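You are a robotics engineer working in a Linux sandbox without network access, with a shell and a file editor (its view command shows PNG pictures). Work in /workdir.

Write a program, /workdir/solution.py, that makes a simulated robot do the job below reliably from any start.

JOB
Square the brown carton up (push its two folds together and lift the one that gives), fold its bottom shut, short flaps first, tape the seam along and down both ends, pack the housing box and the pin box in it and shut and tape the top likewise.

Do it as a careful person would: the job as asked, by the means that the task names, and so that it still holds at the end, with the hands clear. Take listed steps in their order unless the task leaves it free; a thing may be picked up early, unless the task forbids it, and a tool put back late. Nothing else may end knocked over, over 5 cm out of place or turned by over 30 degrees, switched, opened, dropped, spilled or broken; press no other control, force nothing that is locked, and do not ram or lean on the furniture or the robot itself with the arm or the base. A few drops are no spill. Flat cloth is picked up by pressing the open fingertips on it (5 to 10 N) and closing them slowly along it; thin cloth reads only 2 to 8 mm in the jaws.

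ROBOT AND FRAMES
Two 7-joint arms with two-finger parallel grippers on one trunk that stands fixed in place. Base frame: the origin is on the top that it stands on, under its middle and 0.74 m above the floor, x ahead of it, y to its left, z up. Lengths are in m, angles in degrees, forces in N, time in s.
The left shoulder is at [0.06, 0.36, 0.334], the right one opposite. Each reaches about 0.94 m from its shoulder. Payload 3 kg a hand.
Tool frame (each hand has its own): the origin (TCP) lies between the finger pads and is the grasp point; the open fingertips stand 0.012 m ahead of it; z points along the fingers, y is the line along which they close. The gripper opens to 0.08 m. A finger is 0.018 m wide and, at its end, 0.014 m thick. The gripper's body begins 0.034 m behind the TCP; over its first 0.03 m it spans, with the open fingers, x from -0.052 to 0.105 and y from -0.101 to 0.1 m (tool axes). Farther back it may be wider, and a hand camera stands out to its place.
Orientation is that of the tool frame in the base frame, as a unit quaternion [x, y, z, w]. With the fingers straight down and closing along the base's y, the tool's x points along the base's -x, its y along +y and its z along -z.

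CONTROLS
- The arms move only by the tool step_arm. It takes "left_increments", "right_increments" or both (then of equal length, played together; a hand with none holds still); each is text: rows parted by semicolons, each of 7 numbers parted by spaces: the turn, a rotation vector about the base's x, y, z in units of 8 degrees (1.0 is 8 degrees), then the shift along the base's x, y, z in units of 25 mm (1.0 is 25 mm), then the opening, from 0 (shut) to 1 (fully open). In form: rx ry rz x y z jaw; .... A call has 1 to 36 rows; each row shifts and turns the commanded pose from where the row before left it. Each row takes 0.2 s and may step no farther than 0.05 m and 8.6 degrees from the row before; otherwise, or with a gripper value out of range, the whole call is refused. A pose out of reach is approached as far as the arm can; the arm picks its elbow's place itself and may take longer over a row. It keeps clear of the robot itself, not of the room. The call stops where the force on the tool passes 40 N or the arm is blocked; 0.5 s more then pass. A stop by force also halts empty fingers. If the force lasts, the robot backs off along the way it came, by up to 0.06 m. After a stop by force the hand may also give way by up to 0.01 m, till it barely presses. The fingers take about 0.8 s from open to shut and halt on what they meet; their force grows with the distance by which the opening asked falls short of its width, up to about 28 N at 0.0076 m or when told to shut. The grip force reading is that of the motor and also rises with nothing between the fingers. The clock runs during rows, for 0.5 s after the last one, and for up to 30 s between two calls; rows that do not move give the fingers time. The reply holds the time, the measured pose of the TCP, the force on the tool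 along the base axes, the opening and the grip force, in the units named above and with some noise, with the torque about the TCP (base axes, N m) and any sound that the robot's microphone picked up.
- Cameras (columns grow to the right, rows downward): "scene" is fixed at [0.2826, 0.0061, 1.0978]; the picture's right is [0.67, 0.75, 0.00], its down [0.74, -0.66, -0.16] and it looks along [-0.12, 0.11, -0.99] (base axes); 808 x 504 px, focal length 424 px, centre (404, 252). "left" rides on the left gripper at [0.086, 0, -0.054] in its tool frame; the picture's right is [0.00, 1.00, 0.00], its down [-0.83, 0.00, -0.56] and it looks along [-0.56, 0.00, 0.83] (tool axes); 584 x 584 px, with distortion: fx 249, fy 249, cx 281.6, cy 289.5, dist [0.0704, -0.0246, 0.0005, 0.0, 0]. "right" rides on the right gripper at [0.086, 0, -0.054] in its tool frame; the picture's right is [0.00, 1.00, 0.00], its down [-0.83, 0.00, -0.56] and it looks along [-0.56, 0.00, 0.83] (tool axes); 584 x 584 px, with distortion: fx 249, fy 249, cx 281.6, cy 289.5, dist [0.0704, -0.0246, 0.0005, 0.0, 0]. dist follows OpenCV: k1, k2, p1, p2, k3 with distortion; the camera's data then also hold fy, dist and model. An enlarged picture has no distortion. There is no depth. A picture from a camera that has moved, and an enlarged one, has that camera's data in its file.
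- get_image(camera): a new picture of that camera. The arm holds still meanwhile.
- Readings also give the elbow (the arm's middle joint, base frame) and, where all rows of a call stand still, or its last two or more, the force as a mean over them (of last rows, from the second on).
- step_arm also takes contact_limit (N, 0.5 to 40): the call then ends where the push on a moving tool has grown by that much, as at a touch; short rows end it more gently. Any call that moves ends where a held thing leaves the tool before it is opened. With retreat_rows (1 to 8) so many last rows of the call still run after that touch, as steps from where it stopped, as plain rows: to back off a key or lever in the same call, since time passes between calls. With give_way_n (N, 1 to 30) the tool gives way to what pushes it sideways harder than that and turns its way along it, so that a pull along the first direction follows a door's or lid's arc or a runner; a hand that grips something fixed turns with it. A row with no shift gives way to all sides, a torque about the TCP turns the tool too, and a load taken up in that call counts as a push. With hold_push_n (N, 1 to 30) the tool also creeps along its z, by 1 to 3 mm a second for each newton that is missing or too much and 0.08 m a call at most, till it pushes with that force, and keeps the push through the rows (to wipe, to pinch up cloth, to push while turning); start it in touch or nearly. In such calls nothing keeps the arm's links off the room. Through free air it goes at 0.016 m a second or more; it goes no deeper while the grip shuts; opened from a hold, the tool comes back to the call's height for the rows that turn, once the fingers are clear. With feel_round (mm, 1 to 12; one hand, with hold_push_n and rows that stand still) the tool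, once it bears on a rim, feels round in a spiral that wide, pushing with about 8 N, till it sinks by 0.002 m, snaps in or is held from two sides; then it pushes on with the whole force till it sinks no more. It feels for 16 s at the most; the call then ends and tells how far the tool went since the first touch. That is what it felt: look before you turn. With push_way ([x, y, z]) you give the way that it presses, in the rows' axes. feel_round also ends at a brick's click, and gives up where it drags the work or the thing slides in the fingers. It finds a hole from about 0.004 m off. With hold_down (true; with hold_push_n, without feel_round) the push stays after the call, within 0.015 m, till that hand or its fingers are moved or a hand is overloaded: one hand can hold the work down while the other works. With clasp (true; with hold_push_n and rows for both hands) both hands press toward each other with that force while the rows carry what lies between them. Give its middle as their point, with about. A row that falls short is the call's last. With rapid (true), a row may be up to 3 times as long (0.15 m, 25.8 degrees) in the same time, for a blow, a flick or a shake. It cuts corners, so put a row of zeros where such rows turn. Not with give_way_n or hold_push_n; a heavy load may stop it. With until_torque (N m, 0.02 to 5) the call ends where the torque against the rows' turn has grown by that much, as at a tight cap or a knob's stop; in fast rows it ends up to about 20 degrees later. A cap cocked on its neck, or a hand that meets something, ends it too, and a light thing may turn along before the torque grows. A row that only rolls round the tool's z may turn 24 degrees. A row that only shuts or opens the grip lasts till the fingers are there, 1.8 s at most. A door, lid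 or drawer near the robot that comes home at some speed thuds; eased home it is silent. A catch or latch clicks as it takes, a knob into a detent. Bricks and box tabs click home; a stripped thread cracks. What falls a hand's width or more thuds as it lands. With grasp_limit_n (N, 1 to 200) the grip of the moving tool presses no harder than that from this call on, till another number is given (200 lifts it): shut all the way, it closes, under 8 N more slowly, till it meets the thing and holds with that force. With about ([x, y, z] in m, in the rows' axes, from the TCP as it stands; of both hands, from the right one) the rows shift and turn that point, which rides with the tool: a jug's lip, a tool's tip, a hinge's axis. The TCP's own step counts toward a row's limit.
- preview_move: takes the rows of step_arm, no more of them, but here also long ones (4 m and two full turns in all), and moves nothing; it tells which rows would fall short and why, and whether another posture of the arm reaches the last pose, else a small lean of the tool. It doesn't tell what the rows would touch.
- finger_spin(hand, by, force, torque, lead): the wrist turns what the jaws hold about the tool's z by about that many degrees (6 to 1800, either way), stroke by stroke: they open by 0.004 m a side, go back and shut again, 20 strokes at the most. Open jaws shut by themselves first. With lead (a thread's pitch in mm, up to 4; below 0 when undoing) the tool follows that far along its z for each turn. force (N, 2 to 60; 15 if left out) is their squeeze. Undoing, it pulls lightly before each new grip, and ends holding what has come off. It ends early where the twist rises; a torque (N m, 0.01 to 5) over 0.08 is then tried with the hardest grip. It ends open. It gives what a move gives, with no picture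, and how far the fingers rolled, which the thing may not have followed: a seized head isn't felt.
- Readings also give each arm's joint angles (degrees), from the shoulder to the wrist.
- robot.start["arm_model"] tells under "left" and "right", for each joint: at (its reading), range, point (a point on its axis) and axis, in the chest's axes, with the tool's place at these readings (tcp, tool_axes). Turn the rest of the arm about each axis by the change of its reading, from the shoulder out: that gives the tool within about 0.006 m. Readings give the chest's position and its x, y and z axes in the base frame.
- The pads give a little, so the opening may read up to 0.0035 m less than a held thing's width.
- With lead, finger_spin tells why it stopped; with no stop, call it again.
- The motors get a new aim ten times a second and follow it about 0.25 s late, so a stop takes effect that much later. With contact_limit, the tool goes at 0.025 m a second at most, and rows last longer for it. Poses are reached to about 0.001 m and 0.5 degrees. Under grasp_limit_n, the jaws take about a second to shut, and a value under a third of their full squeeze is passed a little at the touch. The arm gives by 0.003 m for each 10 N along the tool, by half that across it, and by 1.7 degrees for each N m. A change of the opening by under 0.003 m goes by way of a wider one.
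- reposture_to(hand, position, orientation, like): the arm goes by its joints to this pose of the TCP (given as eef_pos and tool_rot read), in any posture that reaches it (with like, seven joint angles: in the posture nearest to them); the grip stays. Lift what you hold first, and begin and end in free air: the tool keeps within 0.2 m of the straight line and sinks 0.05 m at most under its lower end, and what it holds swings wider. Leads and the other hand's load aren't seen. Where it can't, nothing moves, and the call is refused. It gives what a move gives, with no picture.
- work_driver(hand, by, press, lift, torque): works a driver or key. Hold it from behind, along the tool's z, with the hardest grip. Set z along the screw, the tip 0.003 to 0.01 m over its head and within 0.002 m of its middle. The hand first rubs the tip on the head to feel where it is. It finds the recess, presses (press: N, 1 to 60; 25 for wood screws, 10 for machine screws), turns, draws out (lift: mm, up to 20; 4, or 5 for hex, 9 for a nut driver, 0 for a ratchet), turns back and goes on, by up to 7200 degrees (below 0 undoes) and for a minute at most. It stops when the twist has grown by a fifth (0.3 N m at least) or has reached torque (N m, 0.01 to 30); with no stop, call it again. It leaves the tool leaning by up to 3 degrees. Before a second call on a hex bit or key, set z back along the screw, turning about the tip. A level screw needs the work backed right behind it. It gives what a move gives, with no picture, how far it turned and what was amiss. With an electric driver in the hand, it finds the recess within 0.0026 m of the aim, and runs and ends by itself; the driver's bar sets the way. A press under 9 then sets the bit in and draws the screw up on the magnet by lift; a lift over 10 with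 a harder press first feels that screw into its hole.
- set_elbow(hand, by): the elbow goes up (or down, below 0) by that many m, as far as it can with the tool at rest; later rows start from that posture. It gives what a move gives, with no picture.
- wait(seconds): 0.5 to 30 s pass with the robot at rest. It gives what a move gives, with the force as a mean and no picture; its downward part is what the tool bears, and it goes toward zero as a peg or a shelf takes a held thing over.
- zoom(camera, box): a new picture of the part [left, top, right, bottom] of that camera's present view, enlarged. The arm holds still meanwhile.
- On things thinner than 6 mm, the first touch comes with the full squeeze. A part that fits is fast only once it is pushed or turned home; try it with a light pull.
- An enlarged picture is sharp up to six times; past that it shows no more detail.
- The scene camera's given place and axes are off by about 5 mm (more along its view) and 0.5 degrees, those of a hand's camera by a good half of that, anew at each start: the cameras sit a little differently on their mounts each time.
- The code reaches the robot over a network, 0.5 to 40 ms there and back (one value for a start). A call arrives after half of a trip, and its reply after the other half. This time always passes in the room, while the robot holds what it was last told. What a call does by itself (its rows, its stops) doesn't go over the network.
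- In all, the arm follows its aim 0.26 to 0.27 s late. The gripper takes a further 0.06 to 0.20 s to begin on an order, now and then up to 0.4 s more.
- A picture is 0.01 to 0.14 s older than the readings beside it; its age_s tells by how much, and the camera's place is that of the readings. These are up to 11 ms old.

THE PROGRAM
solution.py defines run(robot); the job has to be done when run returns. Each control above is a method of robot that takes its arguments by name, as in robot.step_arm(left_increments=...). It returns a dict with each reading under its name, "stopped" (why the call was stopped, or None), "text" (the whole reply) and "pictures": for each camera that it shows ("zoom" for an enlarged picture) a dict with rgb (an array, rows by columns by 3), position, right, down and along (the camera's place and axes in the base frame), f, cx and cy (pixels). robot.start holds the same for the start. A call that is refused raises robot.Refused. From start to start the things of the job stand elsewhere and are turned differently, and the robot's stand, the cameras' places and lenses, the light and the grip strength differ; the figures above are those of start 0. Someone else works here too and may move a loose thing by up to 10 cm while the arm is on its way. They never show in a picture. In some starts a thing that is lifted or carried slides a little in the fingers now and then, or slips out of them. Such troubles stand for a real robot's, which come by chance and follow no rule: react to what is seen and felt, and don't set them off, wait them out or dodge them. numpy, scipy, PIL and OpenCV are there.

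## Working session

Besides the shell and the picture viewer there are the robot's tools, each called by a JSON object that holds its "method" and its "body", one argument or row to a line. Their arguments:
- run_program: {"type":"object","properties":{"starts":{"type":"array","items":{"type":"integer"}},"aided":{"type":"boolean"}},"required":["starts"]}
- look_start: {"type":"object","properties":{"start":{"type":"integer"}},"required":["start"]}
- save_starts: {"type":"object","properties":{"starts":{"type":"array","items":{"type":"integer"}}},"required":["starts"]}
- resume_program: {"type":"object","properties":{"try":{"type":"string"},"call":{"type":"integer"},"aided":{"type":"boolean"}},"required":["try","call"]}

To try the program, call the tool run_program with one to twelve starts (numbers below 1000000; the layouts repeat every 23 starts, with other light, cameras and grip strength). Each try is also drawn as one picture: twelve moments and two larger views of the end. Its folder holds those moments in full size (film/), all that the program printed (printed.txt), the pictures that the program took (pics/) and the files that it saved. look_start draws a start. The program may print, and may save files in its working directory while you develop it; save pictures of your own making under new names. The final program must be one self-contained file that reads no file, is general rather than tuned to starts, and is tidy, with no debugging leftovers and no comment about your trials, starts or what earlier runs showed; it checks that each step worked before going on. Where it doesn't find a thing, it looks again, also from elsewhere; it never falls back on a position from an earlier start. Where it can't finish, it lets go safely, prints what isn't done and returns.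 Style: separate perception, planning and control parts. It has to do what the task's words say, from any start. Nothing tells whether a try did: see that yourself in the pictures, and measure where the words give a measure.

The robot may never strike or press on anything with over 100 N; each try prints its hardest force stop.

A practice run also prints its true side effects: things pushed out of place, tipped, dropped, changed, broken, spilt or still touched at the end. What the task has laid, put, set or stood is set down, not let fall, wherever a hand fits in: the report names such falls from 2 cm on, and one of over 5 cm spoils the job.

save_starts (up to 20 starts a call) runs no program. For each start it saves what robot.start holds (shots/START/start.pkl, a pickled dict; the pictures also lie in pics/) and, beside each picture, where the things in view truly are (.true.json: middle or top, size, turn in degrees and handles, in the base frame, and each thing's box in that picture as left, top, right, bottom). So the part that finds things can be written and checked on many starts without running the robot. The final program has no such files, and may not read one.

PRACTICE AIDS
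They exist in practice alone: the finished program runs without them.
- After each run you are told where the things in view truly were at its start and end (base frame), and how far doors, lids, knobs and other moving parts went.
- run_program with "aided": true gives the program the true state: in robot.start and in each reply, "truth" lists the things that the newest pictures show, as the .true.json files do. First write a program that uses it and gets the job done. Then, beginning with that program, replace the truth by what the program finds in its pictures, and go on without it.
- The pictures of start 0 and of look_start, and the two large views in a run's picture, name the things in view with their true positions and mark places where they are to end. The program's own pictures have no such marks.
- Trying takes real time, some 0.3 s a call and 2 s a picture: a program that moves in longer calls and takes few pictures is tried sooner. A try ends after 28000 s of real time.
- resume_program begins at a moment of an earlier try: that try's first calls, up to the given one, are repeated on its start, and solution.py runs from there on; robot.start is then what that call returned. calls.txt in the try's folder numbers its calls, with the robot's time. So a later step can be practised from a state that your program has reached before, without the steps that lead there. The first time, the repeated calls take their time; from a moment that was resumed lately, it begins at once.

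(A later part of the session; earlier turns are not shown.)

{"method": "run_program", "body": {
  "starts": [161,162,163,164,165,166,167,168,171,172,174,175],
  "aided": true
}}

```text
start 161: the program ran to its end; ended at 1602 s after 838 calls; force stops 1, the hardest at 40 N; side effects: dp carton on the floor; picture: runs/109_start161/film.png
truly, at the start (base frame, m): housing box middle [0.196, -0.172, 0.015], turned -57.0 degrees; brown carton inside top [0.16, 0.165, 0.089], turned 90.0 degrees; pin box middle [0.043, -0.122, 0.02], turned -80.0 degrees; brown carton right bottom flap middle [0.205, 0.37, 0.005], turned to -0.0 degrees (shut 90.0, open 0.0); brown carton back bottom flap middle [0.209, 0.335, 0.012], turned to 0.0 degrees (shut 90.0, open 0.0); red tape gun middle [0.086, 0.586, 0.029], turned -170.0 degrees; brown carton back wall middle [0.115, 0.335, 0.012], turned to 178.0 degrees (shut 90.0, open 0.0)
truly, at the end (base frame, m): housing box middle [0.248, -0.269, 0.015], turned 180.0 degrees
truly, parts that move: brown carton right bottom flap turns from 90 (shut) to 0 (open) degrees: -0 at the start, -0 to 164.9 on the way, 94.6 at the end; brown carton back bottom flap turns from 90 (shut) to 0 (open) degrees: 0 at the start, 0 to 90.4 on the way, 87 at the end; brown carton back wall turns from 90 (shut) to 0 (open) degrees: 178 at the start, 45 to 178 on the way, 92.3 at the end; brown carton left bottom flap turns from 90 (shut) to 0 (open) degrees: 0 at the start, 0 to 165.5 on the way, 93.7 at the end; brown carton left wall turns from 90 (shut) to 0 (open) degrees: 2 at the start, 2 to 135 on the way, 87.7 at the end; brown carton front bottom flap turns from 90 (shut) to 0 (open) degrees: 0 at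 the start, 0 to 90.4 on the way, 86.3 at the end; brown carton left top flap turns from 90 (shut) to 0 (open) degrees: 0 at the start, 0 to 0 on the way, 0 at the end; brown carton front top flap turns from 90 (shut) to 0 (open) degrees: 0 at the start, 0 to 3.9 on the way, 1.3 at the end
While trying to tape the bottom: the roller found no wall.
While trying to tape the bottom: the tape gun is nowhere to be seen.
While trying to tape the bottom: the tape gun is nowhere to be seen.
While trying to tape the bottom: the tape gun is nowhere to be seen.
While trying to tape the bottom: the tape gun is nowhere to be seen.
While trying to tape the bottom: the tape gun is nowhere to be seen.
While trying to tape the bottom: the tape gun is nowhere to be seen.
While trying to tape the bottom: the tape gun is nowhere to be seen.
GAVE UP
real 1447s

start 162: the program ran to its end; ended at 1300 s after 605 calls; force stops 0; side effects: dp pins was dropped, not set down; pin box was let fall 19 cm into its place; picture: runs/109_start162/film.png
truly, at the start (base frame, m): housing box middle [0.193, -0.101, 0.015], turned 100.0 degrees; brown carton inside top [0.16, 0.115, 0.089], turned 90.0 degrees; pin box middle [0.004, -0.161, 0.02], turned -43.0 degrees; brown carton back bottom flap middle [0.209, 0.285, 0.012], turned to 0.0 degrees (shut 90.0, open 0.0)
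truly, at the end (base frame, m): brown carton middle [0.115, -0.006, 0.052], turned 90.0 degrees; housing box middle [0.204, -0.002, 0.019], turned 1.0 degrees; brown carton inside top [0.202, -0.005, 0.008], turned 90.0 degrees; pin box middle [0.216, -0.161, 0.02], turned -179.0 degrees
truly, parts that move: brown carton back bottom flap turns from 90 (shut) to 0 (open) degrees: 0 at the start, -1.8 to 90.4 on the way, 90.2 at the end; brown carton left bottom flap turns from 90 (shut) to 0 (open) degrees: 0 at the start, 0 to 167.5 on the way, 90 at the end; brown carton front bottom flap turns from 90 (shut) to 0 (open) degrees: 0 at the start, 0 to 90.4 on the way, 90.1 at the end; brown carton left wall turns from 90 (shut) to 0 (open) degrees: 2 at the start, 2 to 135 on the way, 88 at the end; brown carton left top flap turns from 90 (shut) to 0 (open) degrees: 0 at the start, -1 to 0 on the way, -1 at the end; brown carton front top flap turns from 90 (shut) to 0 (open) degrees: 0 at the start, -0.8 to 2.8 on the way, -0.8 at the end; brown carton back wall turns from 90 (shut) to 0 (open) degrees: 178 at the start, 45 to 178 on the way, 92 at the end; brown carton back top flap turns from 90 (shut) to 0 (open) degrees: 0 at the start, 0 to 3.1 on the way, 0.6 at the end
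While trying to set the boxes aside: the fingers missed the housing box.
While trying to pack the boxes: a thing slipped out of the fingers.
While trying to pack the boxes: the pin box is out of reach.
While trying to pack the boxes: the pin box is out of reach.
While trying to pack the boxes: the pin box is out of reach.
While trying to pack the boxes: the pin box is out of reach.
While trying to pack the boxes: the pin box is out of reach.
While trying to pack the boxes: the pin box is out of reach.
While trying to pack the boxes: the pin box is out of reach.
GAVE UP
real 1224s

start 163: the program ran to its end; ended at 1680 s after 766 calls; force stops 0; side effects: dp housings was dropped, not set down; housing box was let fall 20 cm into its place; picture: runs/109_start163/film.png
truly, at the start (base frame, m): housing box middle [0.092, 0.176, 0.015], turned 35.0 degrees; brown carton inside top [0.09, -0.165, 0.089], turned -90.0 degrees; pin box middle [0.215, 0.147, 0.02], turned -77.0 degrees; leaflet middle [0.529, -0.25, 0.133], turned -90.0 degrees; red tape gun middle [0.164, -0.586, 0.029], turned 10.0 degrees; brown carton right top flap middle [0.225, -0.37, 0.005], turned to -0.0 degrees (shut 90.0, open 0.0); brown carton back top flap middle [0.229, -0.335, 0.012], turned to 0.0 degrees (shut 90.0, open 0.0); clipboard middle [0.5, 0.28, 0.009], turned -84.0 degrees
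truly, at the end (base frame, m): brown carton middle [0.267, -0.022, 0.052], turned -93.0 degrees; brown carton left top flap middle [0.185, 0.063, 0.099], turned to 90.0 degrees (shut 90.0, open 0.0); brown carton left wall middle [0.188, 0.106, 0.052], turned to 90.8 degrees (shut 90.0, open 0.0); brown carton front top flap middle [0.224, -0.02, 0.103], turned to 90.3 degrees (shut 90.0, open 0.0); brown carton back top flap middle [0.137, -0.012, 0.103], turned to 90.3 degrees (shut 90.0, open 0.0); brown carton back wall middle [0.094, -0.009, 0.052], turned to 89.2 degrees (shut 90.0, open 0.0); brown carton right top flap middle [0.177, -0.095, 0.093], turned to 98.5 degrees (shut 90.0, open 0.0); brown carton right wall middle [0.173, -0.138, 0.052], turned to 90.8 degrees (shut 90.0, open 0.0); clipboard middle [0.5, 0.28, 0.009], turned -84.0 degrees
truly, parts that move: brown carton right top flap turns from 90 (shut) to 0 (open) degrees: -0 at the start, -0.1 to 165.4 on the way, 98.5 at the end; brown carton back top flap turns from 90 (shut) to 0 (open) degrees: 0 at the start, -0.5 to 90.3 on the way, 90.3 at the end; brown carton left top flap turns from 90 (shut) to 0 (open) degrees: 0 at the start, -0.1 to 135.5 on the way, 90 at the end; brown carton left wall turns from 90 (shut) to 0 (open) degrees: 2 at the start, 2 to 135 on the way, 90.8 at the end; brown carton front top flap turns from 90 (shut) to 0 (open) degrees: 0 at the start, 0 to 90.3 on the way, 90.3 at the end; brown carton left bottom flap turns from 90 (shut) to 0 (open) degrees: 0 at the start, -0.5 to 163.9 on the way, 89.7 at the end; brown carton front bottom flap turns from 90 (shut) to 0 (open) degrees: 0 at the start, -1.6 to 90.4 on the way, 90 at the end; brown carton back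 wall turns from 90 (shut) to 0 (open) degrees: 178 at the start, 45 to 178 on the way, 89.2 at the end
While trying to pack the boxes: a thing slipped out of the fingers.
While trying to fold the top's long flaps: a flap is in the way of another.
== reached 12 call 765 t 1680
real 1606s

start 164: the program ran to its end; ended at 1503 s after 708 calls; force stops 0; side effects: dp carton back is still touched; dp pins was dropped, not set down; pin box was let fall 19 cm into its place; picture: runs/109_start164/film.png
truly, at the start (base frame, m): housing box middle [0.066, 0.174, 0.015], turned 157.0 degrees; brown carton inside top [0.101, -0.061, 0.089], turned -100.0 degrees; pin box middle [0.243, 0.132, 0.02], turned -16.0 degrees; clipboard middle [0.5, 0.38, 0.009], turned -84.0 degrees; leaflet middle [0.559, -0.073, 0.133], turned -87.0 degrees
truly, at the end (base frame, m): brown carton middle [0.237, 0.046, 0.053], turned -100.0 degrees; housing box middle [0.149, 0.062, 0.019], turned 165.0 degrees; brown carton inside top [0.151, 0.061, 0.008], turned -100.0 degrees; pin box middle [0.151, 0.132, 0.027], turned -14.0 degrees
truly, parts that move: brown carton left top flap turns from 90 (shut) to 0 (open) degrees: 0 at the start, 0 to 126.5 on the way, 76.5 at the end; brown carton left wall turns from 90 (shut) to 0 (open) degrees: 2 at the start, 2 to 135 on the way, 92.1 at the end; brown carton front top flap turns from 90 (shut) to 0 (open) degrees: 0 at the start, -1.5 to 5.1 on the way, 5.1 at the end; brown carton left bottom flap turns from 90 (shut) to 0 (open) degrees: 0 at the start, 0 to 163.1 on the way, 89.7 at the end; brown carton front bottom flap turns from 90 (shut) to 0 (open) degrees: 0 at the start, -1.2 to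 90.4 on the way, 89.8 at the end; brown carton back top flap turns from 90 (shut) to 0 (open) degrees: 0 at the start, -0.6 to 2.5 on the way, -0.5 at the end; brown carton back wall turns from 90 (shut) to 0 (open) degrees: 178 at the start, 45 to 178 on the way, 87.9 at the end; brown carton back bottom flap turns from 90 (shut) to 0 (open) degrees: 0 at the start, -1.5 to 90.4 on the way, 89.8 at the end
While trying to set the boxes aside: a thing slipped out of the fingers.
While trying to pack the boxes: a thing slipped out of the fingers.
While trying to fold the top's long flaps: a flap is in the way of another.
While trying to fold the top's long flaps: a flap is in the way of another.
While trying to fold the top's long flaps: a flap is in the way of another.
While trying to fold the top's long flaps: the left arm cannot get at it.
While trying to fold the top's long flaps: the left arm cannot get at it.
While trying to fold the top's long flaps: the left arm cannot get at it.
While trying to fold the top's long flaps: the left arm cannot get at it.
While trying to fold the top's long flaps: the left arm cannot get at it.
GAVE UP
real 1282s

start 165: the program ran to its end; ended at 1729 s after 789 calls; force stops 0; side effects: dp housings was dropped, not set down; housing box was let fall 20 cm into its place; picture: runs/109_start165/film.png
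truly, at the start (base frame, m): housing box middle [0.105, 0.181, 0.015], turned -96.0 degrees; brown carton inside top [0.137, -0.1, 0.089], turned -72.0 degrees; pin box middle [0.233, 0.165, 0.02], turned 107.0 degrees; leaflet middle [0.537, -0.137, 0.133], turned -85.0 degrees; brown carton back top flap middle [0.321, -0.219, 0.012], turned to 0.0 degrees (shut 90.0, open 0.0); brown carton back wall middle [0.231, -0.248, 0.012], turned to 178.0 degrees (shut 90.0, open 0.0); clipboard middle [0.5, 0.28, 0.009], turned -84.0 degrees; brown carton front top flap middle [0.269, -0.058, 0.002], turned to 0.0 degrees (shut 90.0, open 0.0); brown carton left top flap middle [0.255, -0.025, 0.009], turned to 0.0 degrees (shut 90.0, open 0.0); brown carton left wall middle [0.169, -0.053, 0.009], turned to 2.0 degrees (shut 90.0, open 0.0); brown carton back bottom flap middle [0.142, -0.276, 0.012], turned to 0.0 degrees (shut 90.0, open 0.0); brown carton front bottom flap middle [0.09, -0.115, 0.002], turned to 0.0 degrees (shut 90.0, open 0.0); brown carton left bottom flap middle [0.083, -0.08, 0.009], turned to 0.0 degrees (shut 90.0, open 0.0)
truly, at the end (base frame, m): brown carton middle [0.269, -0.023, 0.052], turned -94.0 degrees; brown carton left top flap middle [0.187, 0.062, 0.099], turned to 90.0 degrees (shut 90.0, open 0.0); brown carton left wall middle [0.19, 0.105, 0.052], turned to 90.5 degrees (shut 90.0, open 0.0); brown carton front top flap middle [0.226, -0.02, 0.103], turned to 90.3 degrees (shut 90.0, open 0.0); brown carton back top flap middle [0.139, -0.013, 0.103], turned to 90.3 degrees (shut 90.0, open 0.0); brown carton back wall middle [0.096, -0.01, 0.052], turned to 89.5 degrees (shut 90.0, open 0.0); brown carton right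 top flap middle [0.177, -0.095, 0.093], turned to 98.6 degrees (shut 90.0, open 0.0); brown carton right wall middle [0.174, -0.138, 0.052], turned to 90.5 degrees (shut 90.0, open 0.0); clipboard middle [0.5, 0.28, 0.009], turned -84.0 degrees; leaflet middle [0.537, -0.137, 0.133], turned -85.0 degrees
truly, parts that move: brown carton back top flap turns from 90 (shut) to 0 (open) degrees: 0 at the start, -1.7 to 90.3 on the way, 90.3 at the end; brown carton back wall turns from 90 (shut) to 0 (open) degrees: 178 at the start, 45 to 178 on the way, 89.5 at the end; brown carton front top flap turns from 90 (shut) to 0 (open) degrees: 0 at the start, -0.7 to 90.3 on the way, 90.3 at the end; brown carton left top flap turns from 90 (shut) to 0 (open) degrees: 0 at the start, 0 to 135.7 on the way, 90 at the end; brown carton left wall turns from 90 (shut) to 0 (open) degrees: 2 at the start, 2 to 135 on the way, 90.5 at the end; brown carton back bottom flap turns from 90 (shut) to 0 (open) degrees: 0 at the start, -0.5 to 90.4 on the way, 90 at the end; brown carton front bottom flap turns from 90 (shut) to 0 (open) degrees: 0 at the start, -1.5 to 90.4 on the way, 90 at the end; brown carton left bottom flap turns from 90 (shut) to 0 (open) degrees: 0 at the start, -0.3 to 165.5 on the way, 89.7 at the end
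While trying to pack the boxes: a thing slipped out of the fingers.
While trying to fold the top's long flaps: a flap is in the way of another.
== reached 12 call 787 t 1729
real 1735s

start 166: the program ran to its end; ended at 1728 s after 801 calls; force stops 0; side effects: none; picture: runs/109_start166/film.png
truly, at the start (base frame, m): housing box middle [0.067, 0.124, 0.015], turned -100.0 degrees; brown carton inside top [0.1, -0.174, 0.089], turned -89.0 degrees; pin box middle [0.343, 0.045, 0.02], turned -138.0 degrees; leaflet middle [0.523, -0.193, 0.133], turned -91.0 degrees; red tape gun middle [0.243, -0.574, 0.029], turned -3.0 degrees; brown carton right top flap middle [0.237, -0.377, 0.005], turned to -0.0 degrees (shut 90.0, open 0.0); brown carton back top flap middle [0.24, -0.342, 0.012], turned to 0.0 degrees (shut 90.0, open 0.0); brown carton back wall middle [0.147, -0.343, 0.012], turned to 178.0 degrees (shut 90.0, open 0.0)
truly, at the end (base frame, m): brown carton middle [0.271, -0.025, 0.052], turned -96.0 degrees; brown carton left top flap middle [0.194, 0.059, 0.096], turned to 94.2 degrees (shut 90.0, open 0.0); brown carton left wall middle [0.197, 0.102, 0.052], turned to 87.8 degrees (shut 90.0, open 0.0); brown carton front top flap middle [0.228, -0.02, 0.103], turned to 90.2 degrees (shut 90.0, open 0.0); brown carton back top flap middle [0.141, -0.018, 0.103], turned to 90.4 degrees (shut 90.0, open 0.0); brown carton back wall middle [0.098, -0.014, 0.052], turned to 92.2 degrees (shut 90.0, open 0.0); brown carton right top flap middle [0.175, -0.097, 0.096], turned to 94.3 degrees (shut 90.0, open 0.0); brown carton right wall middle [0.172, -0.14, 0.052], turned to 87.8 degrees (shut 90.0, open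 0.0); clipboard middle [0.5, 0.28, 0.009], turned -84.0 degrees; leaflet middle [0.523, -0.193, 0.133], turned -91.0 degrees
truly, parts that move: brown carton right top flap turns from 90 (shut) to 0 (open) degrees: -0 at the start, -0.6 to 163.5 on the way, 94.3 at the end; brown carton back top flap turns from 90 (shut) to 0 (open) degrees: 0 at the start, -1.2 to 90.4 on the way, 90.4 at the end; brown carton back wall turns from 90 (shut) to 0 (open) degrees: 178 at the start, 45 to 178 on the way, 92.2 at the end; brown carton left top flap turns from 90 (shut) to 0 (open) degrees: 0 at the start, -0.5 to 164.6 on the way, 94.2 at the end; brown carton front top flap turns from 90 (shut) to 0 (open) degrees: 0 at the start, -1.1 to 90.4 on the way, 90.2 at the end; brown carton left wall turns from 90 (shut) to 0 (open) degrees: 2 at the start, 2 to 135 on the way, 87.8 at the end; brown carton left bottom flap turns from 90 (shut) to 0 (open) degrees: 0 at the start, 0 to 163 on the way, 90.2 at the end; brown carton front bottom flap turns from 90 (shut) to 0 (open) degrees: 0 at the start, -1.5 to 90.4 on the way, 90 at the end
While trying to set the boxes aside: a thing slipped out of the fingers.
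While trying to pack the boxes: a thing slipped out of the fingers.
== reached 12 call 799 t 1728
real 1641s

start 167: the program ran to its end; ended at 1749 s after 817 calls; force stops 0; side effects: dp carton is still touched; dp pins was dropped, not set down; pin box was let fall 19 cm into its place; picture: runs/109_start167/film.png
truly, at the start (base frame, m): housing box middle [0.196, -0.107, 0.015], turned 104.0 degrees; brown carton inside top [0.16, 0.115, 0.089], turned 90.0 degrees; pin box middle [0.072, -0.189, 0.02], turned -155.0 degrees; brown carton back bottom flap middle [0.209, 0.285, 0.012], turned to 0.0 degrees (shut 90.0, open 0.0)
truly, at the end (base frame, m): brown carton middle [0.066, -0.06, 0.052], turned 102.0 degrees; housing box middle [0.149, -0.035, 0.019], turned -168.0 degrees; brown carton inside top [0.151, -0.042, 0.008], turned 102.0 degrees; pin box middle [0.139, -0.094, 0.035], turned -169.0 degrees
truly, parts that move: brown carton back bottom flap turns from 90 (shut) to 0 (open) degrees: 0 at the start, -0.5 to 90.3 on the way, 89.7 at the end; brown carton left bottom flap turns from 90 (shut) to 0 (open) degrees: 0 at the start, 0 to 166.7 on the way, 89.7 at the end; brown carton front bottom flap turns from 90 (shut) to 0 (open) degrees: 0 at the start, -0.7 to 90.4 on the way, 89.7 at the end; brown carton left wall turns from 90 (shut) to 0 (open) degrees: 2 at the start, 2 to 135 on the way, 87.7 at the end; brown carton left top flap turns from 90 (shut) to 0 (open) degrees: 0 at the start, -0.3 to 114 on the way, 68.5 at the end; brown carton front top flap turns from 90 (shut) to 0 (open) degrees: 0 at the start, -0.7 to 2.9 on the way, -0.5 at the end; brown carton back wall turns from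 90 (shut) to 0 (open) degrees: 178 at the start, 45 to 178 on the way, 92.3 at the end; brown carton back top flap turns from 90 (shut) to 0 (open) degrees: 0 at the start, -0.8 to 3 on the way, 1.2 at the end
While trying to pack the boxes: a thing slipped out of the fingers.
While trying to fold the top's long flaps: a flap is in the way of another.
While trying to fold the top's long flaps: a flap is in the way of another.
While trying to fold the top's long flaps: a flap did not follow the fingertips.
While trying to fold the top's long flaps: a flap did not follow the fingertips.
While trying to fold the top's long flaps: a flap did not follow the fingertips.
While trying to fold the top's long flaps: a flap did not follow the fingertips.
While trying to fold the top's long flaps: a flap did not follow the fingertips.
While trying to fold the top's long flaps: a flap did not follow the fingertips.
GAVE UP
real 1439s

start 168: the program ran to its end; ended at 1719 s after 797 calls; force stops 0; side effects: dp housings was dropped, not set down; housing box was let fall 20 cm into its place; picture: runs/109_start168/film.png
truly, at the start (base frame, m): housing box middle [0.198, -0.205, 0.015], turned 14.0 degrees; brown carton inside top [0.16, 0.115, 0.089], turned 90.0 degrees; pin box middle [0.045, -0.175, 0.02], turned 105.0 degrees; brown carton back bottom flap middle [0.209, 0.285, 0.012], turned to 0.0 degrees (shut 90.0, open 0.0)
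truly, at the end (base frame, m): brown carton middle [0.1, 0.05, 0.052], turned 88.0 degrees; brown carton left top flap middle [0.185, -0.032, 0.092], turned to 98.9 degrees (shut 90.0, open 0.0); brown carton left wall middle [0.183, -0.075, 0.052], turned to 90.8 degrees (shut 90.0, open 0.0); brown carton back top flap middle [0.23, 0.044, 0.103], turned to 90.0 degrees (shut 90.0, open 0.0); brown carton front top flap middle [0.143, 0.049, 0.103], turned to 90.3 degrees (shut 90.0, open 0.0); brown carton back wall middle [0.273, 0.043, 0.052], turned to 89.2 degrees (shut 90.0, open 0.0); brown carton right top flap middle [0.188, 0.126, 0.099], turned to 90.0 degrees (shut 90.0, open 0.0); brown carton right wall middle [0.19, 0.169, 0.052], turned to 90.8 degrees (shut 90.0, open 0.0)
truly, parts that move: brown carton back bottom flap turns from 90 (shut) to 0 (open) degrees: 0 at the start, -0.3 to 90.4 on the way, 90 at the end; brown carton left bottom flap turns from 90 (shut) to 0 (open) degrees: 0 at the start, 0 to 166.9 on the way, 89.7 at the end; brown carton front bottom flap turns from 90 (shut) to 0 (open) degrees: 0 at the start, -1.1 to 90.4 on the way, 90 at the end; brown carton left wall turns from 90 (shut) to 0 (open) degrees: 2 at the start, 2 to 135 on the way, 90.8 at the end; brown carton left top flap turns from 90 (shut) to 0 (open) degrees: 0 at the start, -0.3 to 166.4 on the way, 98.9 at the end; brown carton front top flap turns from 90 (shut) to 0 (open) degrees: 0 at the start, -0.5 to 90.3 on the way, 90.3 at the end; brown carton back wall turns from 90 (shut) to 0 (open) degrees: 178 at the start, 45 to 178 on the way, 89.2 at the end; brown carton back top flap turns from 90 (shut) to 0 (open) degrees: 0 at the start, -0.7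 to 90.3 on the way, 90 at the end
While trying to pack the boxes: a thing slipped out of the fingers.
While trying to fold the top's long flaps: a flap is in the way of another.
== reached 12 call 793 t 1719
real 1606s

start 171: the program ran to its end; ended at 1727 s after 805 calls; force stops 0; side effects: none; picture: runs/109_start171/film.png
truly, at the start (base frame, m): housing box middle [0.036, 0.171, 0.015], turned -114.0 degrees; brown carton inside top [0.095, -0.138, 0.089], turned -76.0 degrees; pin box middle [0.229, 0.111, 0.02], turned 126.0 degrees; leaflet middle [0.498, -0.187, 0.133], turned -78.0 degrees; red tape gun middle [0.227, -0.554, 0.029], turned 27.0 degrees; clipboard middle [0.5, 0.28, 0.009], turned -84.0 degrees; brown carton right top flap middle [0.276, -0.304, 0.005], turned to -0.0 degrees (shut 90.0, open 0.0)
truly, at the end (base frame, m): brown carton middle [0.271, -0.023, 0.052], turned -93.0 degrees; brown carton left top flap middle [0.19, 0.058, 0.092], turned to 99.2 degrees (shut 90.0, open 0.0); brown carton left wall middle [0.191, 0.101, 0.052], turned to 88.1 degrees (shut 90.0, open 0.0); brown carton front top flap middle [0.228, -0.02, 0.103], turned to 90.4 degrees (shut 90.0, open 0.0); brown carton back top flap middle [0.141, -0.021, 0.103], turned to 90.5 degrees (shut 90.0, open 0.0); brown carton back wall middle [0.098, -0.019, 0.052], turned to 91.9 degrees (shut 90.0, open 0.0); brown carton right top flap middle [0.179, -0.1, 0.092], turned to 99.2 degrees (shut 90.0, open 0.0); brown carton right wall middle [0.178, -0.142, 0.052], turned to 88.1 degrees (shut 90.0, open 0.0); clipboard middle [0.5, 0.28, 0.009], turned -84.0 degrees; leaflet middle [0.498, -0.187, 0.133], turned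 -78.0 degrees
truly, parts that move: brown carton right top flap turns from 90 (shut) to 0 (open) degrees: -0 at the start, -0.1 to 165.5 on the way, 99.2 at the end; brown carton left top flap turns from 90 (shut) to 0 (open) degrees: 0 at the start, -0.5 to 165.4 on the way, 99.2 at the end; brown carton front top flap turns from 90 (shut) to 0 (open) degrees: 0 at the start, -0.7 to 90.5 on the way, 90.4 at the end; brown carton left wall turns from 90 (shut) to 0 (open) degrees: 2 at the start, 2 to 135 on the way, 88.1 at the end; brown carton left bottom flap turns from 90 (shut) to 0 (open) degrees: 0 at the start, 0 to 165 on the way, 90.4 at the end; brown carton front bottom flap turns from 90 (shut) to 0 (open) degrees: 0 at the start, -0.9 to 90.4 on the way, 90 at the end; brown carton back top flap turns from 90 (shut) to 0 (open) degrees: 0 at the start, -1.5 to 90.5 on the way, 90.5 at the end; brown carton back wall turns from 90 (shut) to 0 (open) degrees: 178 at the start, 45 to 178 on the way, 91.9 at the end
While trying to fold the top's long flaps: a flap is in the way of another.
== reached 12 call 802 t 1727
real 1636s

start 172: the program ran to its end; ended at 1684 s after 772 calls; force stops 0; side effects: none; picture: runs/109_start172/film.png
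truly, at the start (base frame, m): brown carton middle [0.202, -0.095, 0.002], turned -77.0 degrees; housing box middle [0.047, 0.132, 0.015], turned -116.0 degrees; brown carton inside top [0.159, -0.106, 0.089], turned -77.0 degrees; pin box middle [0.181, 0.184, 0.02], turned 161.0 degrees; brown carton back top flap middle [0.332, -0.239, 0.012], turned to 0.0 degrees (shut 90.0, open 0.0); leaflet middle [0.471, -0.053, 0.133], turned -87.0 degrees; brown carton back wall middle [0.241, -0.261, 0.012], turned to 178.0 degrees (shut 90.0, open 0.0); clipboard middle [0.5, 0.38, 0.009], turned -84.0 degrees; brown carton front top flap middle [0.293, -0.074, 0.002], turned to 0.0 degrees (shut 90.0, open 0.0); red tape gun middle [0.194, -0.515, 0.029], turned 13.0 degrees; brown carton back bottom flap middle [0.149, -0.282, 0.012], turned to 0.0 degrees (shut 90.0, open 0.0); brown carton left top flap middle [0.282, -0.041, 0.009], turned to 0.0 degrees (shut 90.0, open 0.0)
truly, at the end (base frame, m): brown carton middle [0.271, -0.025, 0.052], turned -94.0 degrees; brown carton left top flap middle [0.192, 0.057, 0.097], turned to 93.3 degrees (shut 90.0, open 0.0); brown carton left wall middle [0.194, 0.1, 0.052], turned to 87.8 degrees (shut 90.0, open 0.0); brown carton front top flap middle [0.228, -0.021, 0.103], turned to 90.3 degrees (shut 90.0, open 0.0); brown carton back top flap middle [0.141, -0.021, 0.103], turned to 90.4 degrees (shut 90.0, open 0.0); brown carton back wall middle [0.098, -0.018, 0.052], turned to 92.2 degrees (shut 90.0, open 0.0); brown carton right top flap middle [0.177, -0.1, 0.095], turned to 96.2 degrees (shut 90.0, open 0.0); brown carton right wall middle [0.175, -0.143, 0.052], turned to 87.8 degrees (shut 90.0,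 open 0.0); leaflet middle [0.471, -0.053, 0.133], turned -87.0 degrees; clipboard middle [0.5, 0.38, 0.009], turned -84.0 degrees
truly, parts that move: brown carton back top flap turns from 90 (shut) to 0 (open) degrees: 0 at the start, -1.1 to 90.4 on the way, 90.4 at the end; brown carton back wall turns from 90 (shut) to 0 (open) degrees: 178 at the start, 45 to 178 on the way, 92.2 at the end; brown carton front top flap turns from 90 (shut) to 0 (open) degrees: 0 at the start, -0.1 to 90.4 on the way, 90.3 at the end; brown carton back bottom flap turns from 90 (shut) to 0 (open) degrees: 0 at the start, -1.5 to 90.3 on the way, 90 at the end; brown carton left top flap turns from 90 (shut) to 0 (open) degrees: 0 at the start, -1.7 to 166.2 on the way, 93.3 at the end; brown carton left wall turns from 90 (shut) to 0 (open) degrees: 2 at the start, 2 to 135 on the way, 87.8 at the end; brown carton left bottom flap turns from 90 (shut) to 0 (open) degrees: 0 at the start, -0.2 to 166.5 on the way, 89.8 at the end; brown carton front bottom flap turns from 90 (shut) to 0 (open) degrees: 0 at the start, -1.5 to 90.4 on the way, 90 at the end
While trying to pack the boxes: a thing slipped out of the fingers.
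== reached 12 call 770 t 1684
real 1722s

start 174: the program ran to its end; ended at 1604 s after 736 calls; force stops 0; side effects: none; picture: runs/109_start174/film.png
truly, at the start (base frame, m): housing box middle [0.233, 0.171, 0.015], turned -90.0 degrees; brown carton inside top [0.084, -0.088, 0.089], turned -86.0 degrees; pin box middle [0.039, 0.197, 0.02], turned 114.0 degrees; leaflet middle [0.453, -0.284, 0.133], turned -93.0 degrees; clipboard middle [0.5, 0.38, 0.009], turned -84.0 degrees
truly, at the end (base frame, m): brown carton middle [0.274, -0.026, 0.052], turned -95.0 degrees; brown carton left top flap middle [0.195, 0.057, 0.095], turned to 95.7 degrees (shut 90.0, open 0.0); brown carton left wall middle [0.198, 0.1, 0.052], turned to 88.0 degrees (shut 90.0, open 0.0); brown carton front top flap middle [0.231, -0.022, 0.103], turned to 90.4 degrees (shut 90.0, open 0.0); brown carton back top flap middle [0.143, -0.02, 0.103], turned to 90.4 degrees (shut 90.0, open 0.0); brown carton back wall middle [0.1, -0.017, 0.052], turned to 92.0 degrees (shut 90.0, open 0.0); brown carton right top flap middle [0.178, -0.1, 0.095], turned to 96.0 degrees (shut 90.0, open 0.0); brown carton right wall middle [0.176, -0.143, 0.052], turned to 88.0 degrees (shut 90.0, open 0.0); clipboard middle [0.5, 0.38, 0.009], turned -84.0 degrees
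truly, parts that move: brown carton left top flap turns from 90 (shut) to 0 (open) degrees: 0 at the start, -0.1 to 165.2 on the way, 95.7 at the end; brown carton front top flap turns from 90 (shut) to 0 (open) degrees: 0 at the start, -0.8 to 90.4 on the way, 90.4 at the end; brown carton left wall turns from 90 (shut) to 0 (open) degrees: 2 at the start, 2 to 135 on the way, 88 at the end; brown carton left bottom flap turns from 90 (shut) to 0 (open) degrees: 0 at the start, -0.7 to 165 on the way, 89.7 at the end; brown carton front bottom flap turns from 90 (shut) to 0 (open) degrees: 0 at the start, -0.4 to 90.4 on the way, 90 at the end; brown carton back top flap turns from 90 (shut) to 0 (open) degrees: 0 at the start, -1.1 to 90.4 on the way, 90.4 at the end; brown carton back wall turns from 90 (shut) to 0 (open) degrees: 178 at the start, 45 to 178 on the way, 92 at the end; brown carton back bottom flap turns from 90 (shut) to 0 (open) degrees: 0 at the start, -0.3 to 90.4 on the way, 90 at the end
== reached 12 call 731 t 1604
real 1548s

start 175: the program ran to its end; ended at 1497 s after 661 calls; force stops 0; side effects: none; picture: runs/109_start175/film.png
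truly, at the start (base frame, m): housing box middle [0.043, 0.137, 0.015], turned -142.0 degrees; brown carton inside top [0.09, -0.165, 0.089], turned -90.0 degrees; pin box middle [0.258, 0.1, 0.02], turned -23.0 degrees; leaflet middle [0.529, -0.25, 0.133], turned -90.0 degrees; red tape gun middle [0.164, -0.586, 0.029], turned 10.0 degrees; brown carton right top flap middle [0.225, -0.37, 0.005], turned to -0.0 degrees (shut 90.0, open 0.0); brown carton back top flap middle [0.229, -0.335, 0.012], turned to 0.0 degrees (shut 90.0, open 0.0); clipboard middle [0.5, 0.28, 0.009], turned -84.0 degrees; brown carton left top flap middle [0.225, -0.13, 0.009], turned to 0.0 degrees (shut 90.0, open 0.0); brown carton front top flap middle [0.229, -0.165, 0.002], turned to 0.0 degrees (shut 90.0, open 0.0); brown carton back wall middle [0.135, -0.335, 0.012], turned to 178.0 degrees (shut 90.0, open 0.0)
truly, at the end (base frame, m): brown carton middle [0.272, -0.02, 0.052], turned -93.0 degrees; brown carton left top flap middle [0.191, 0.06, 0.096], turned to 94.7 degrees (shut 90.0, open 0.0); brown carton left wall middle [0.192, 0.103, 0.052], turned to 87.8 degrees (shut 90.0, open 0.0); brown carton front top flap middle [0.229, -0.018, 0.103], turned to 90.4 degrees (shut 90.0, open 0.0); brown carton back top flap middle [0.141, -0.019, 0.103], turned to 90.4 degrees (shut 90.0, open 0.0); brown carton back wall middle [0.098, -0.016, 0.052], turned to 92.2 degrees (shut 90.0, open 0.0); brown carton right top flap middle [0.179, -0.097, 0.095], turned to 96.0 degrees (shut 90.0, open 0.0); brown carton right wall middle [0.178, -0.14, 0.052], turned to 87.8 degrees (shut 90.0, open 0.0); clipboard middle [0.5, 0.28, 0.009], turned -84.0 degrees
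truly, parts that move: brown carton right top flap turns from 90 (shut) to 0 (open) degrees: -0 at the start, -0.6 to 166 on the way, 96 at the end; brown carton back top flap turns from 90 (shut) to 0 (open) degrees: 0 at the start, -1.1 to 90.4 on the way, 90.4 at the end; brown carton left top flap turns from 90 (shut) to 0 (open) degrees: 0 at the start, 0 to 163.9 on the way, 94.7 at the end; brown carton front top flap turns from 90 (shut) to 0 (open) degrees: 0 at the start, -2.4 to 90.4 on the way, 90.4 at the end; brown carton back wall turns from 90 (shut) to 0 (open) degrees: 178 at the start, 45 to 178 on the way, 92.2 at the end; brown carton left wall turns from 90 (shut) to 0 (open) degrees: 2 at the start, 2 to 135 on the way, 87.8 at the end; brown carton left bottom flap turns from 90 (shut) to 0 (open) degrees: 0 at the start, 0 to 164.1 on the way, 90.1 at the end; brown carton front bottom flap turns from 90 (shut) to 0 (open) degrees: 0 at the start, -0.1 to 90.4 on the way, 90 at the end
== reached 12 call 661 t 1497
real 1465s
```

```bash
cd /workdir; grep -n "== \|While" runs/109_start161/log.txt | cut -c1-120 | head -14; n=$(grep -n "roller found no wall" runs/109_start161/log.txt | head -1 | cut -d: -f1); sed -n "$((n-34)),$((n+16))p" runs/109_start161/log.txt | sed 's/ q\[[^]]*\]//; s/the force on the tool changed by as much.*/TOUCH/' | cut -c1-250
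```

```text
1:== 0 look the table over call 0 t 0
7:== 1 set the boxes aside call 35 t 60
50:== 2 square the carton up call 68 t 146
99:== 3 stand it bottom up call 132 t 284
115:== 4 fold the bottom's short flaps call 158 t 334
158:== 5 fold the bottom's long flaps call 212 t 449
176:== 6 tape the bottom call 245 t 516
219:While trying to tape the bottom: the roller found no wall.
270:While trying to tape the bottom: the tape gun is nowhere to be seen.
311:While trying to tape the bottom: the tape gun is nowhere to be seen.
352:While trying to tape the bottom: the tape gun is nowhere to be seen.
393:While trying to tape the bottom: the tape gun is nowhere to be seen.
434:While trying to tape the bottom: the tape gun is nowhere to be seen.
475:While trying to tape the bottom: the tape gun is nowhere to be seen.
   [265] r p[0.2032, -0.003, 0.2931] F[1.0, 0.5, -0.3] o0.0798 M[0.1, 0.1, -0.2] 
   [266] r p[0.2014, -0.0029, 0.2723] F[-0.7, -0.7, 0.0] o0.0798 
   [267] r p[0.2024, -0.0036, 0.254] F[0.7, 0.5, 0.2] o0.0719 {'contact_limit': 30}
   [268] r p[0.2022, -0.0025, 0.25] F[-0.2, 0.3, 1.4] o0.063 {'contact_limit': 30}
   [269] r p[0.2023, -0.0022, 0.2442] F[-0.1, -0.4, 2.2] o0.055 {'contact_limit': 30}
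   [270] r p[0.2025, -0.0041, 0.2404] F[0.1, 0.9, 2.3] o0.0482 {'contact_limit': 30}
   [271] r p[0.2005, -0.0037, 0.235] F[0.4, -0.5, 4.2] o0.0426 {'contact_limit': 30}
   [272] r p[0.2031, -0.0024, 0.2285] F[-1.6, 0.9, 3.2] o0.0372 {'contact_limit': 30}
   [273] r p[0.2024, -0.0031, 0.2232] F[0.1, 2.4, 5.8] o0.0324 {'contact_limit': 30}
   [274] r p[0.2023, -0.0038, 0.2182] F[-0.4, 0.2, 6.3] o0.0293 {'contact_limit': 30}
   [275] r p[0.203, -0.0039, 0.2112] F[-1.1, 0.9, 5.6] o0.0265 {'contact_limit': 30}
   [276] r p[0.2026, -0.0035, 0.2046] F[0.6, -2.5, 7.1] o0.0261 {'contact_limit': 30}
   [277] r p[0.2027, -0.0036, 0.2007] F[-1.1, -2.1, 11.2] o0.0261 M[-0.9, -1.5, 9.8] {'hold_push_n': 11, 'hold_down': True}
   [278] r p[0.2028, -0.0036, 0.2007] F[-0.1, -2.8, 12.5] rp
   [279] r p[0.2028, -0.0036, 0.2007] F[-0.8, -1.8, 11.7] rp
   [280|pic27] find_gun [0.085, 0.587, 190.761] a0.97 v1.00 | redtapegun:[0.086, 0.586, 0.029],-170.0
   [281] r p[0.2029, -0.0036, 0.2007] F[-0.9, -2.4, 11.2] rp
   [282] r p[0.2029, -0.0036, 0.2007] F[-0.7, -2.1, 11.9] rp
   [283] r p[0.2029, -0.0035, 0.2007] F[-0.8, -1.7, 12.0] rp
   [284] r p[0.203, -0.0035, 0.2007] F[-0.7, -2.5, 12.6] rp
   [285] l p[0.1159, 0.6087, 0.0709] F[0.1, 1.0, -0.1] o0.0601 M[-0.2, -0.2, -0.1] r p[0.203, -0.0035, 0.2007] F[-1.0, -1.9, 11.5] o0.0261 M[-0.6, -1.8, 11.9] q[-35, 68, 102, 151, -68, 76, -158] 
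   [286] l p[0.1152, 0.6092, 0.025] F[0.0, 0.1, -1.2] o0.0601 r p[0.203, -0.0035, 0.2007] F[0.0, -2.0, 11.4] o0.0261 q[-35, 68, 102, 151, -68, 76, -158] {'contact_limit': 6}
   [287] l p[0.1169, 0.6084, 0.0195] F[-0.2, -0.4, -0.5] o0.0601 r p[0.203, -0.0035, 0.2007] F[-0.1, -1.9, 12.7] o0.0261 q[-35, 68, 102, 151, -68, 76, -158] {'contact_limit': 3} stopped in row 8 (left hand): TOUCH
   [288] l p[0.1162, 0.6084, 0.0194] F[0.5, 1.3, 2.0] o0.0219 T-0.13 M[-0.2, 0.2, 0.6] g28 r p[0.2031, -0.0034, 0.2007] F[-0.5, -1.3, 11.7] o0.0261 M[-0.5, -1.8, 11.7] q[-35, 68, 102, 151, -68, 76, -158] 
   [289] l p[0.1157, 0.6088, 0.0725] F[1.4, -0.4, -4.2] o0.0219 T0.14 g28 r p[0.2031, -0.0034, 0.2007] F[-0.4, -2.2, 12.6] o0.0261 q[-35, 68, 102, 151, -68, 76, -158] 
   [290] r p[0.2032, -0.0034, 0.2007] F[-0.5, -2.0, 11.5] rp
   [291] r p[0.2031, -0.0033, 0.2007] F[0.1, -1.5, 12.4] rp
   [292] r p[0.2031, -0.0033, 0.2007] F[-0.4, -2.0, 12.0] rp
   [293] r p[0.2031, -0.0033, 0.2007] F[-0.3, -1.7, 11.8] rp
   [294] r p[0.2032, -0.0033, 0.2007] F[0.8, -2.4, 11.6] rp
   [295] r p[0.2029, -0.0032, 0.2007] F[0.9, -2.9, 12.0] rp
   [296] r p[0.2031, -0.0032, 0.2007] F[-1.3, -1.1, 12.1] rp
   [297] l p[0.17, 0.3333, 0.2496] F[0.4, 5.3, 1.5] o0.0241 T0.49 g28 r p[0.2031, -0.0032, 0.2007] F[-0.6, -2.2, 12.0] o0.0265 q[-35, 67, 102, 151, -68, 76, -158] 
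   [298] l p[0.1719, 0.3095, 0.2497] F[0.8, 3.0, -2.1] o0.0241 T0.4 g28 r p[0.2031, -0.0033, 0.2007] F[-0.6, -1.2, 11.7] o0.0265 q[-35, 67, 102, 151, -68, 76, -158] {'contact_limit': 2.5}
While trying to tape the bottom: the roller found no wall.
   [299] l p[0.1721, 0.3195, 0.2608] F[0.2, 1.3, -4.6] o0.0243 T0.53 g29 r p[0.2031, -0.0032, 0.2007] F[-0.9, -1.4, 12.1] o0.0265 q[-35, 67, 102, 151, -68, 76, -158] 
   [300] r p[0.2027, -0.0036, 0.2668] F[-0.2, 0.4, 1.4] o0.0268 
   [305] plan left 0.49 [-66, 18, 5, 148, 152, -25, -24]
   [310] REFUSED reposture_to it found no way there; nothing moved left [-39, -7, -14, 166, 112, 30, -55] [-66, 18, 5, 148, 152, -25, -24] jm:7.500 dex:0.017 base:0.061@9/10 s35-5 self:0.102@0/10 s16-1 other:0.463@0/10 s0-0
   [311] l p[0.2489, 0.6496, 0.1043] F[9.4, -0.6, -6.9] o0.022 T-0.06 g28 
   [316] l p[0.1142, 0.6073, 0.0447] F[-0.7, -0.4, -0.4] o0.0216 T-0.03 g28  stopped in row 4 (left hand): the force on the tool passed its limit at 40 N (the readings are from after the stop); the commanded pose is now the measured one
   [317] r p[0.4125, -0.36, 0.7902] F[0.4, 0.2, 0.0] o0.0597 M[-0.2, 0.1, 0.1] 
   [318] plan left 0.49 [-66, 18, 5, 148, 152, -25, -24]
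   [320] l p[0.1163, 0.609, 0.0431] F[-1.2, -2.0, 19.9] o0.0219 T-0.05 g28 
   [321] l p[0.1163, 0.609, 0.0429] F[-0.1, -0.5, 0.1] o0.0219 T-0.06 g28 {'contact_limit': 2.5} stopped in row 2 (left hand): TOUCH
   [322] l p[0.116, 0.6085, 0.0429] F[0.0, 1.0, 0.3] o0.0598 M[0.0, -0.1, 0.2] 
   [323] l p[0.114, 0.6083, 0.0931] F[0.4, -0.6, 0.2] o0.0598 
   [329|pic28] fit_carton [0.201, 0.039, 4.4, -2.2, 94.413, 94.577, 54.055, 55.164] a1.00 v1.00 | :[0.288, 0.043, 0.137],94.0 fB:53 fT:1 inside:[0.201, 0.036, 0.181],94.0 kB:54 kT:1 kW:92 lB:94 lT:0 lW:88 rB:95 rT:13 rW:88
   [332] r p[0.2016, 0.0395, 0.3052] F[0.0, 0.5, 0.0] o0.0798 M[-0.3, -0.1, -0.1] 
   [333] r p[0.2005, 0.0396, 0.2467] F[0.4, 0.6, -0.5] o0.0798 {'contact_limit': 10}
   [334] r p[0.2006, 0.0389, 0.2356] F[-0.2, 0.0, 0.0] o0.08 {'contact_limit': 2.5} stopped in row 8 (right hand): TOUCH
```

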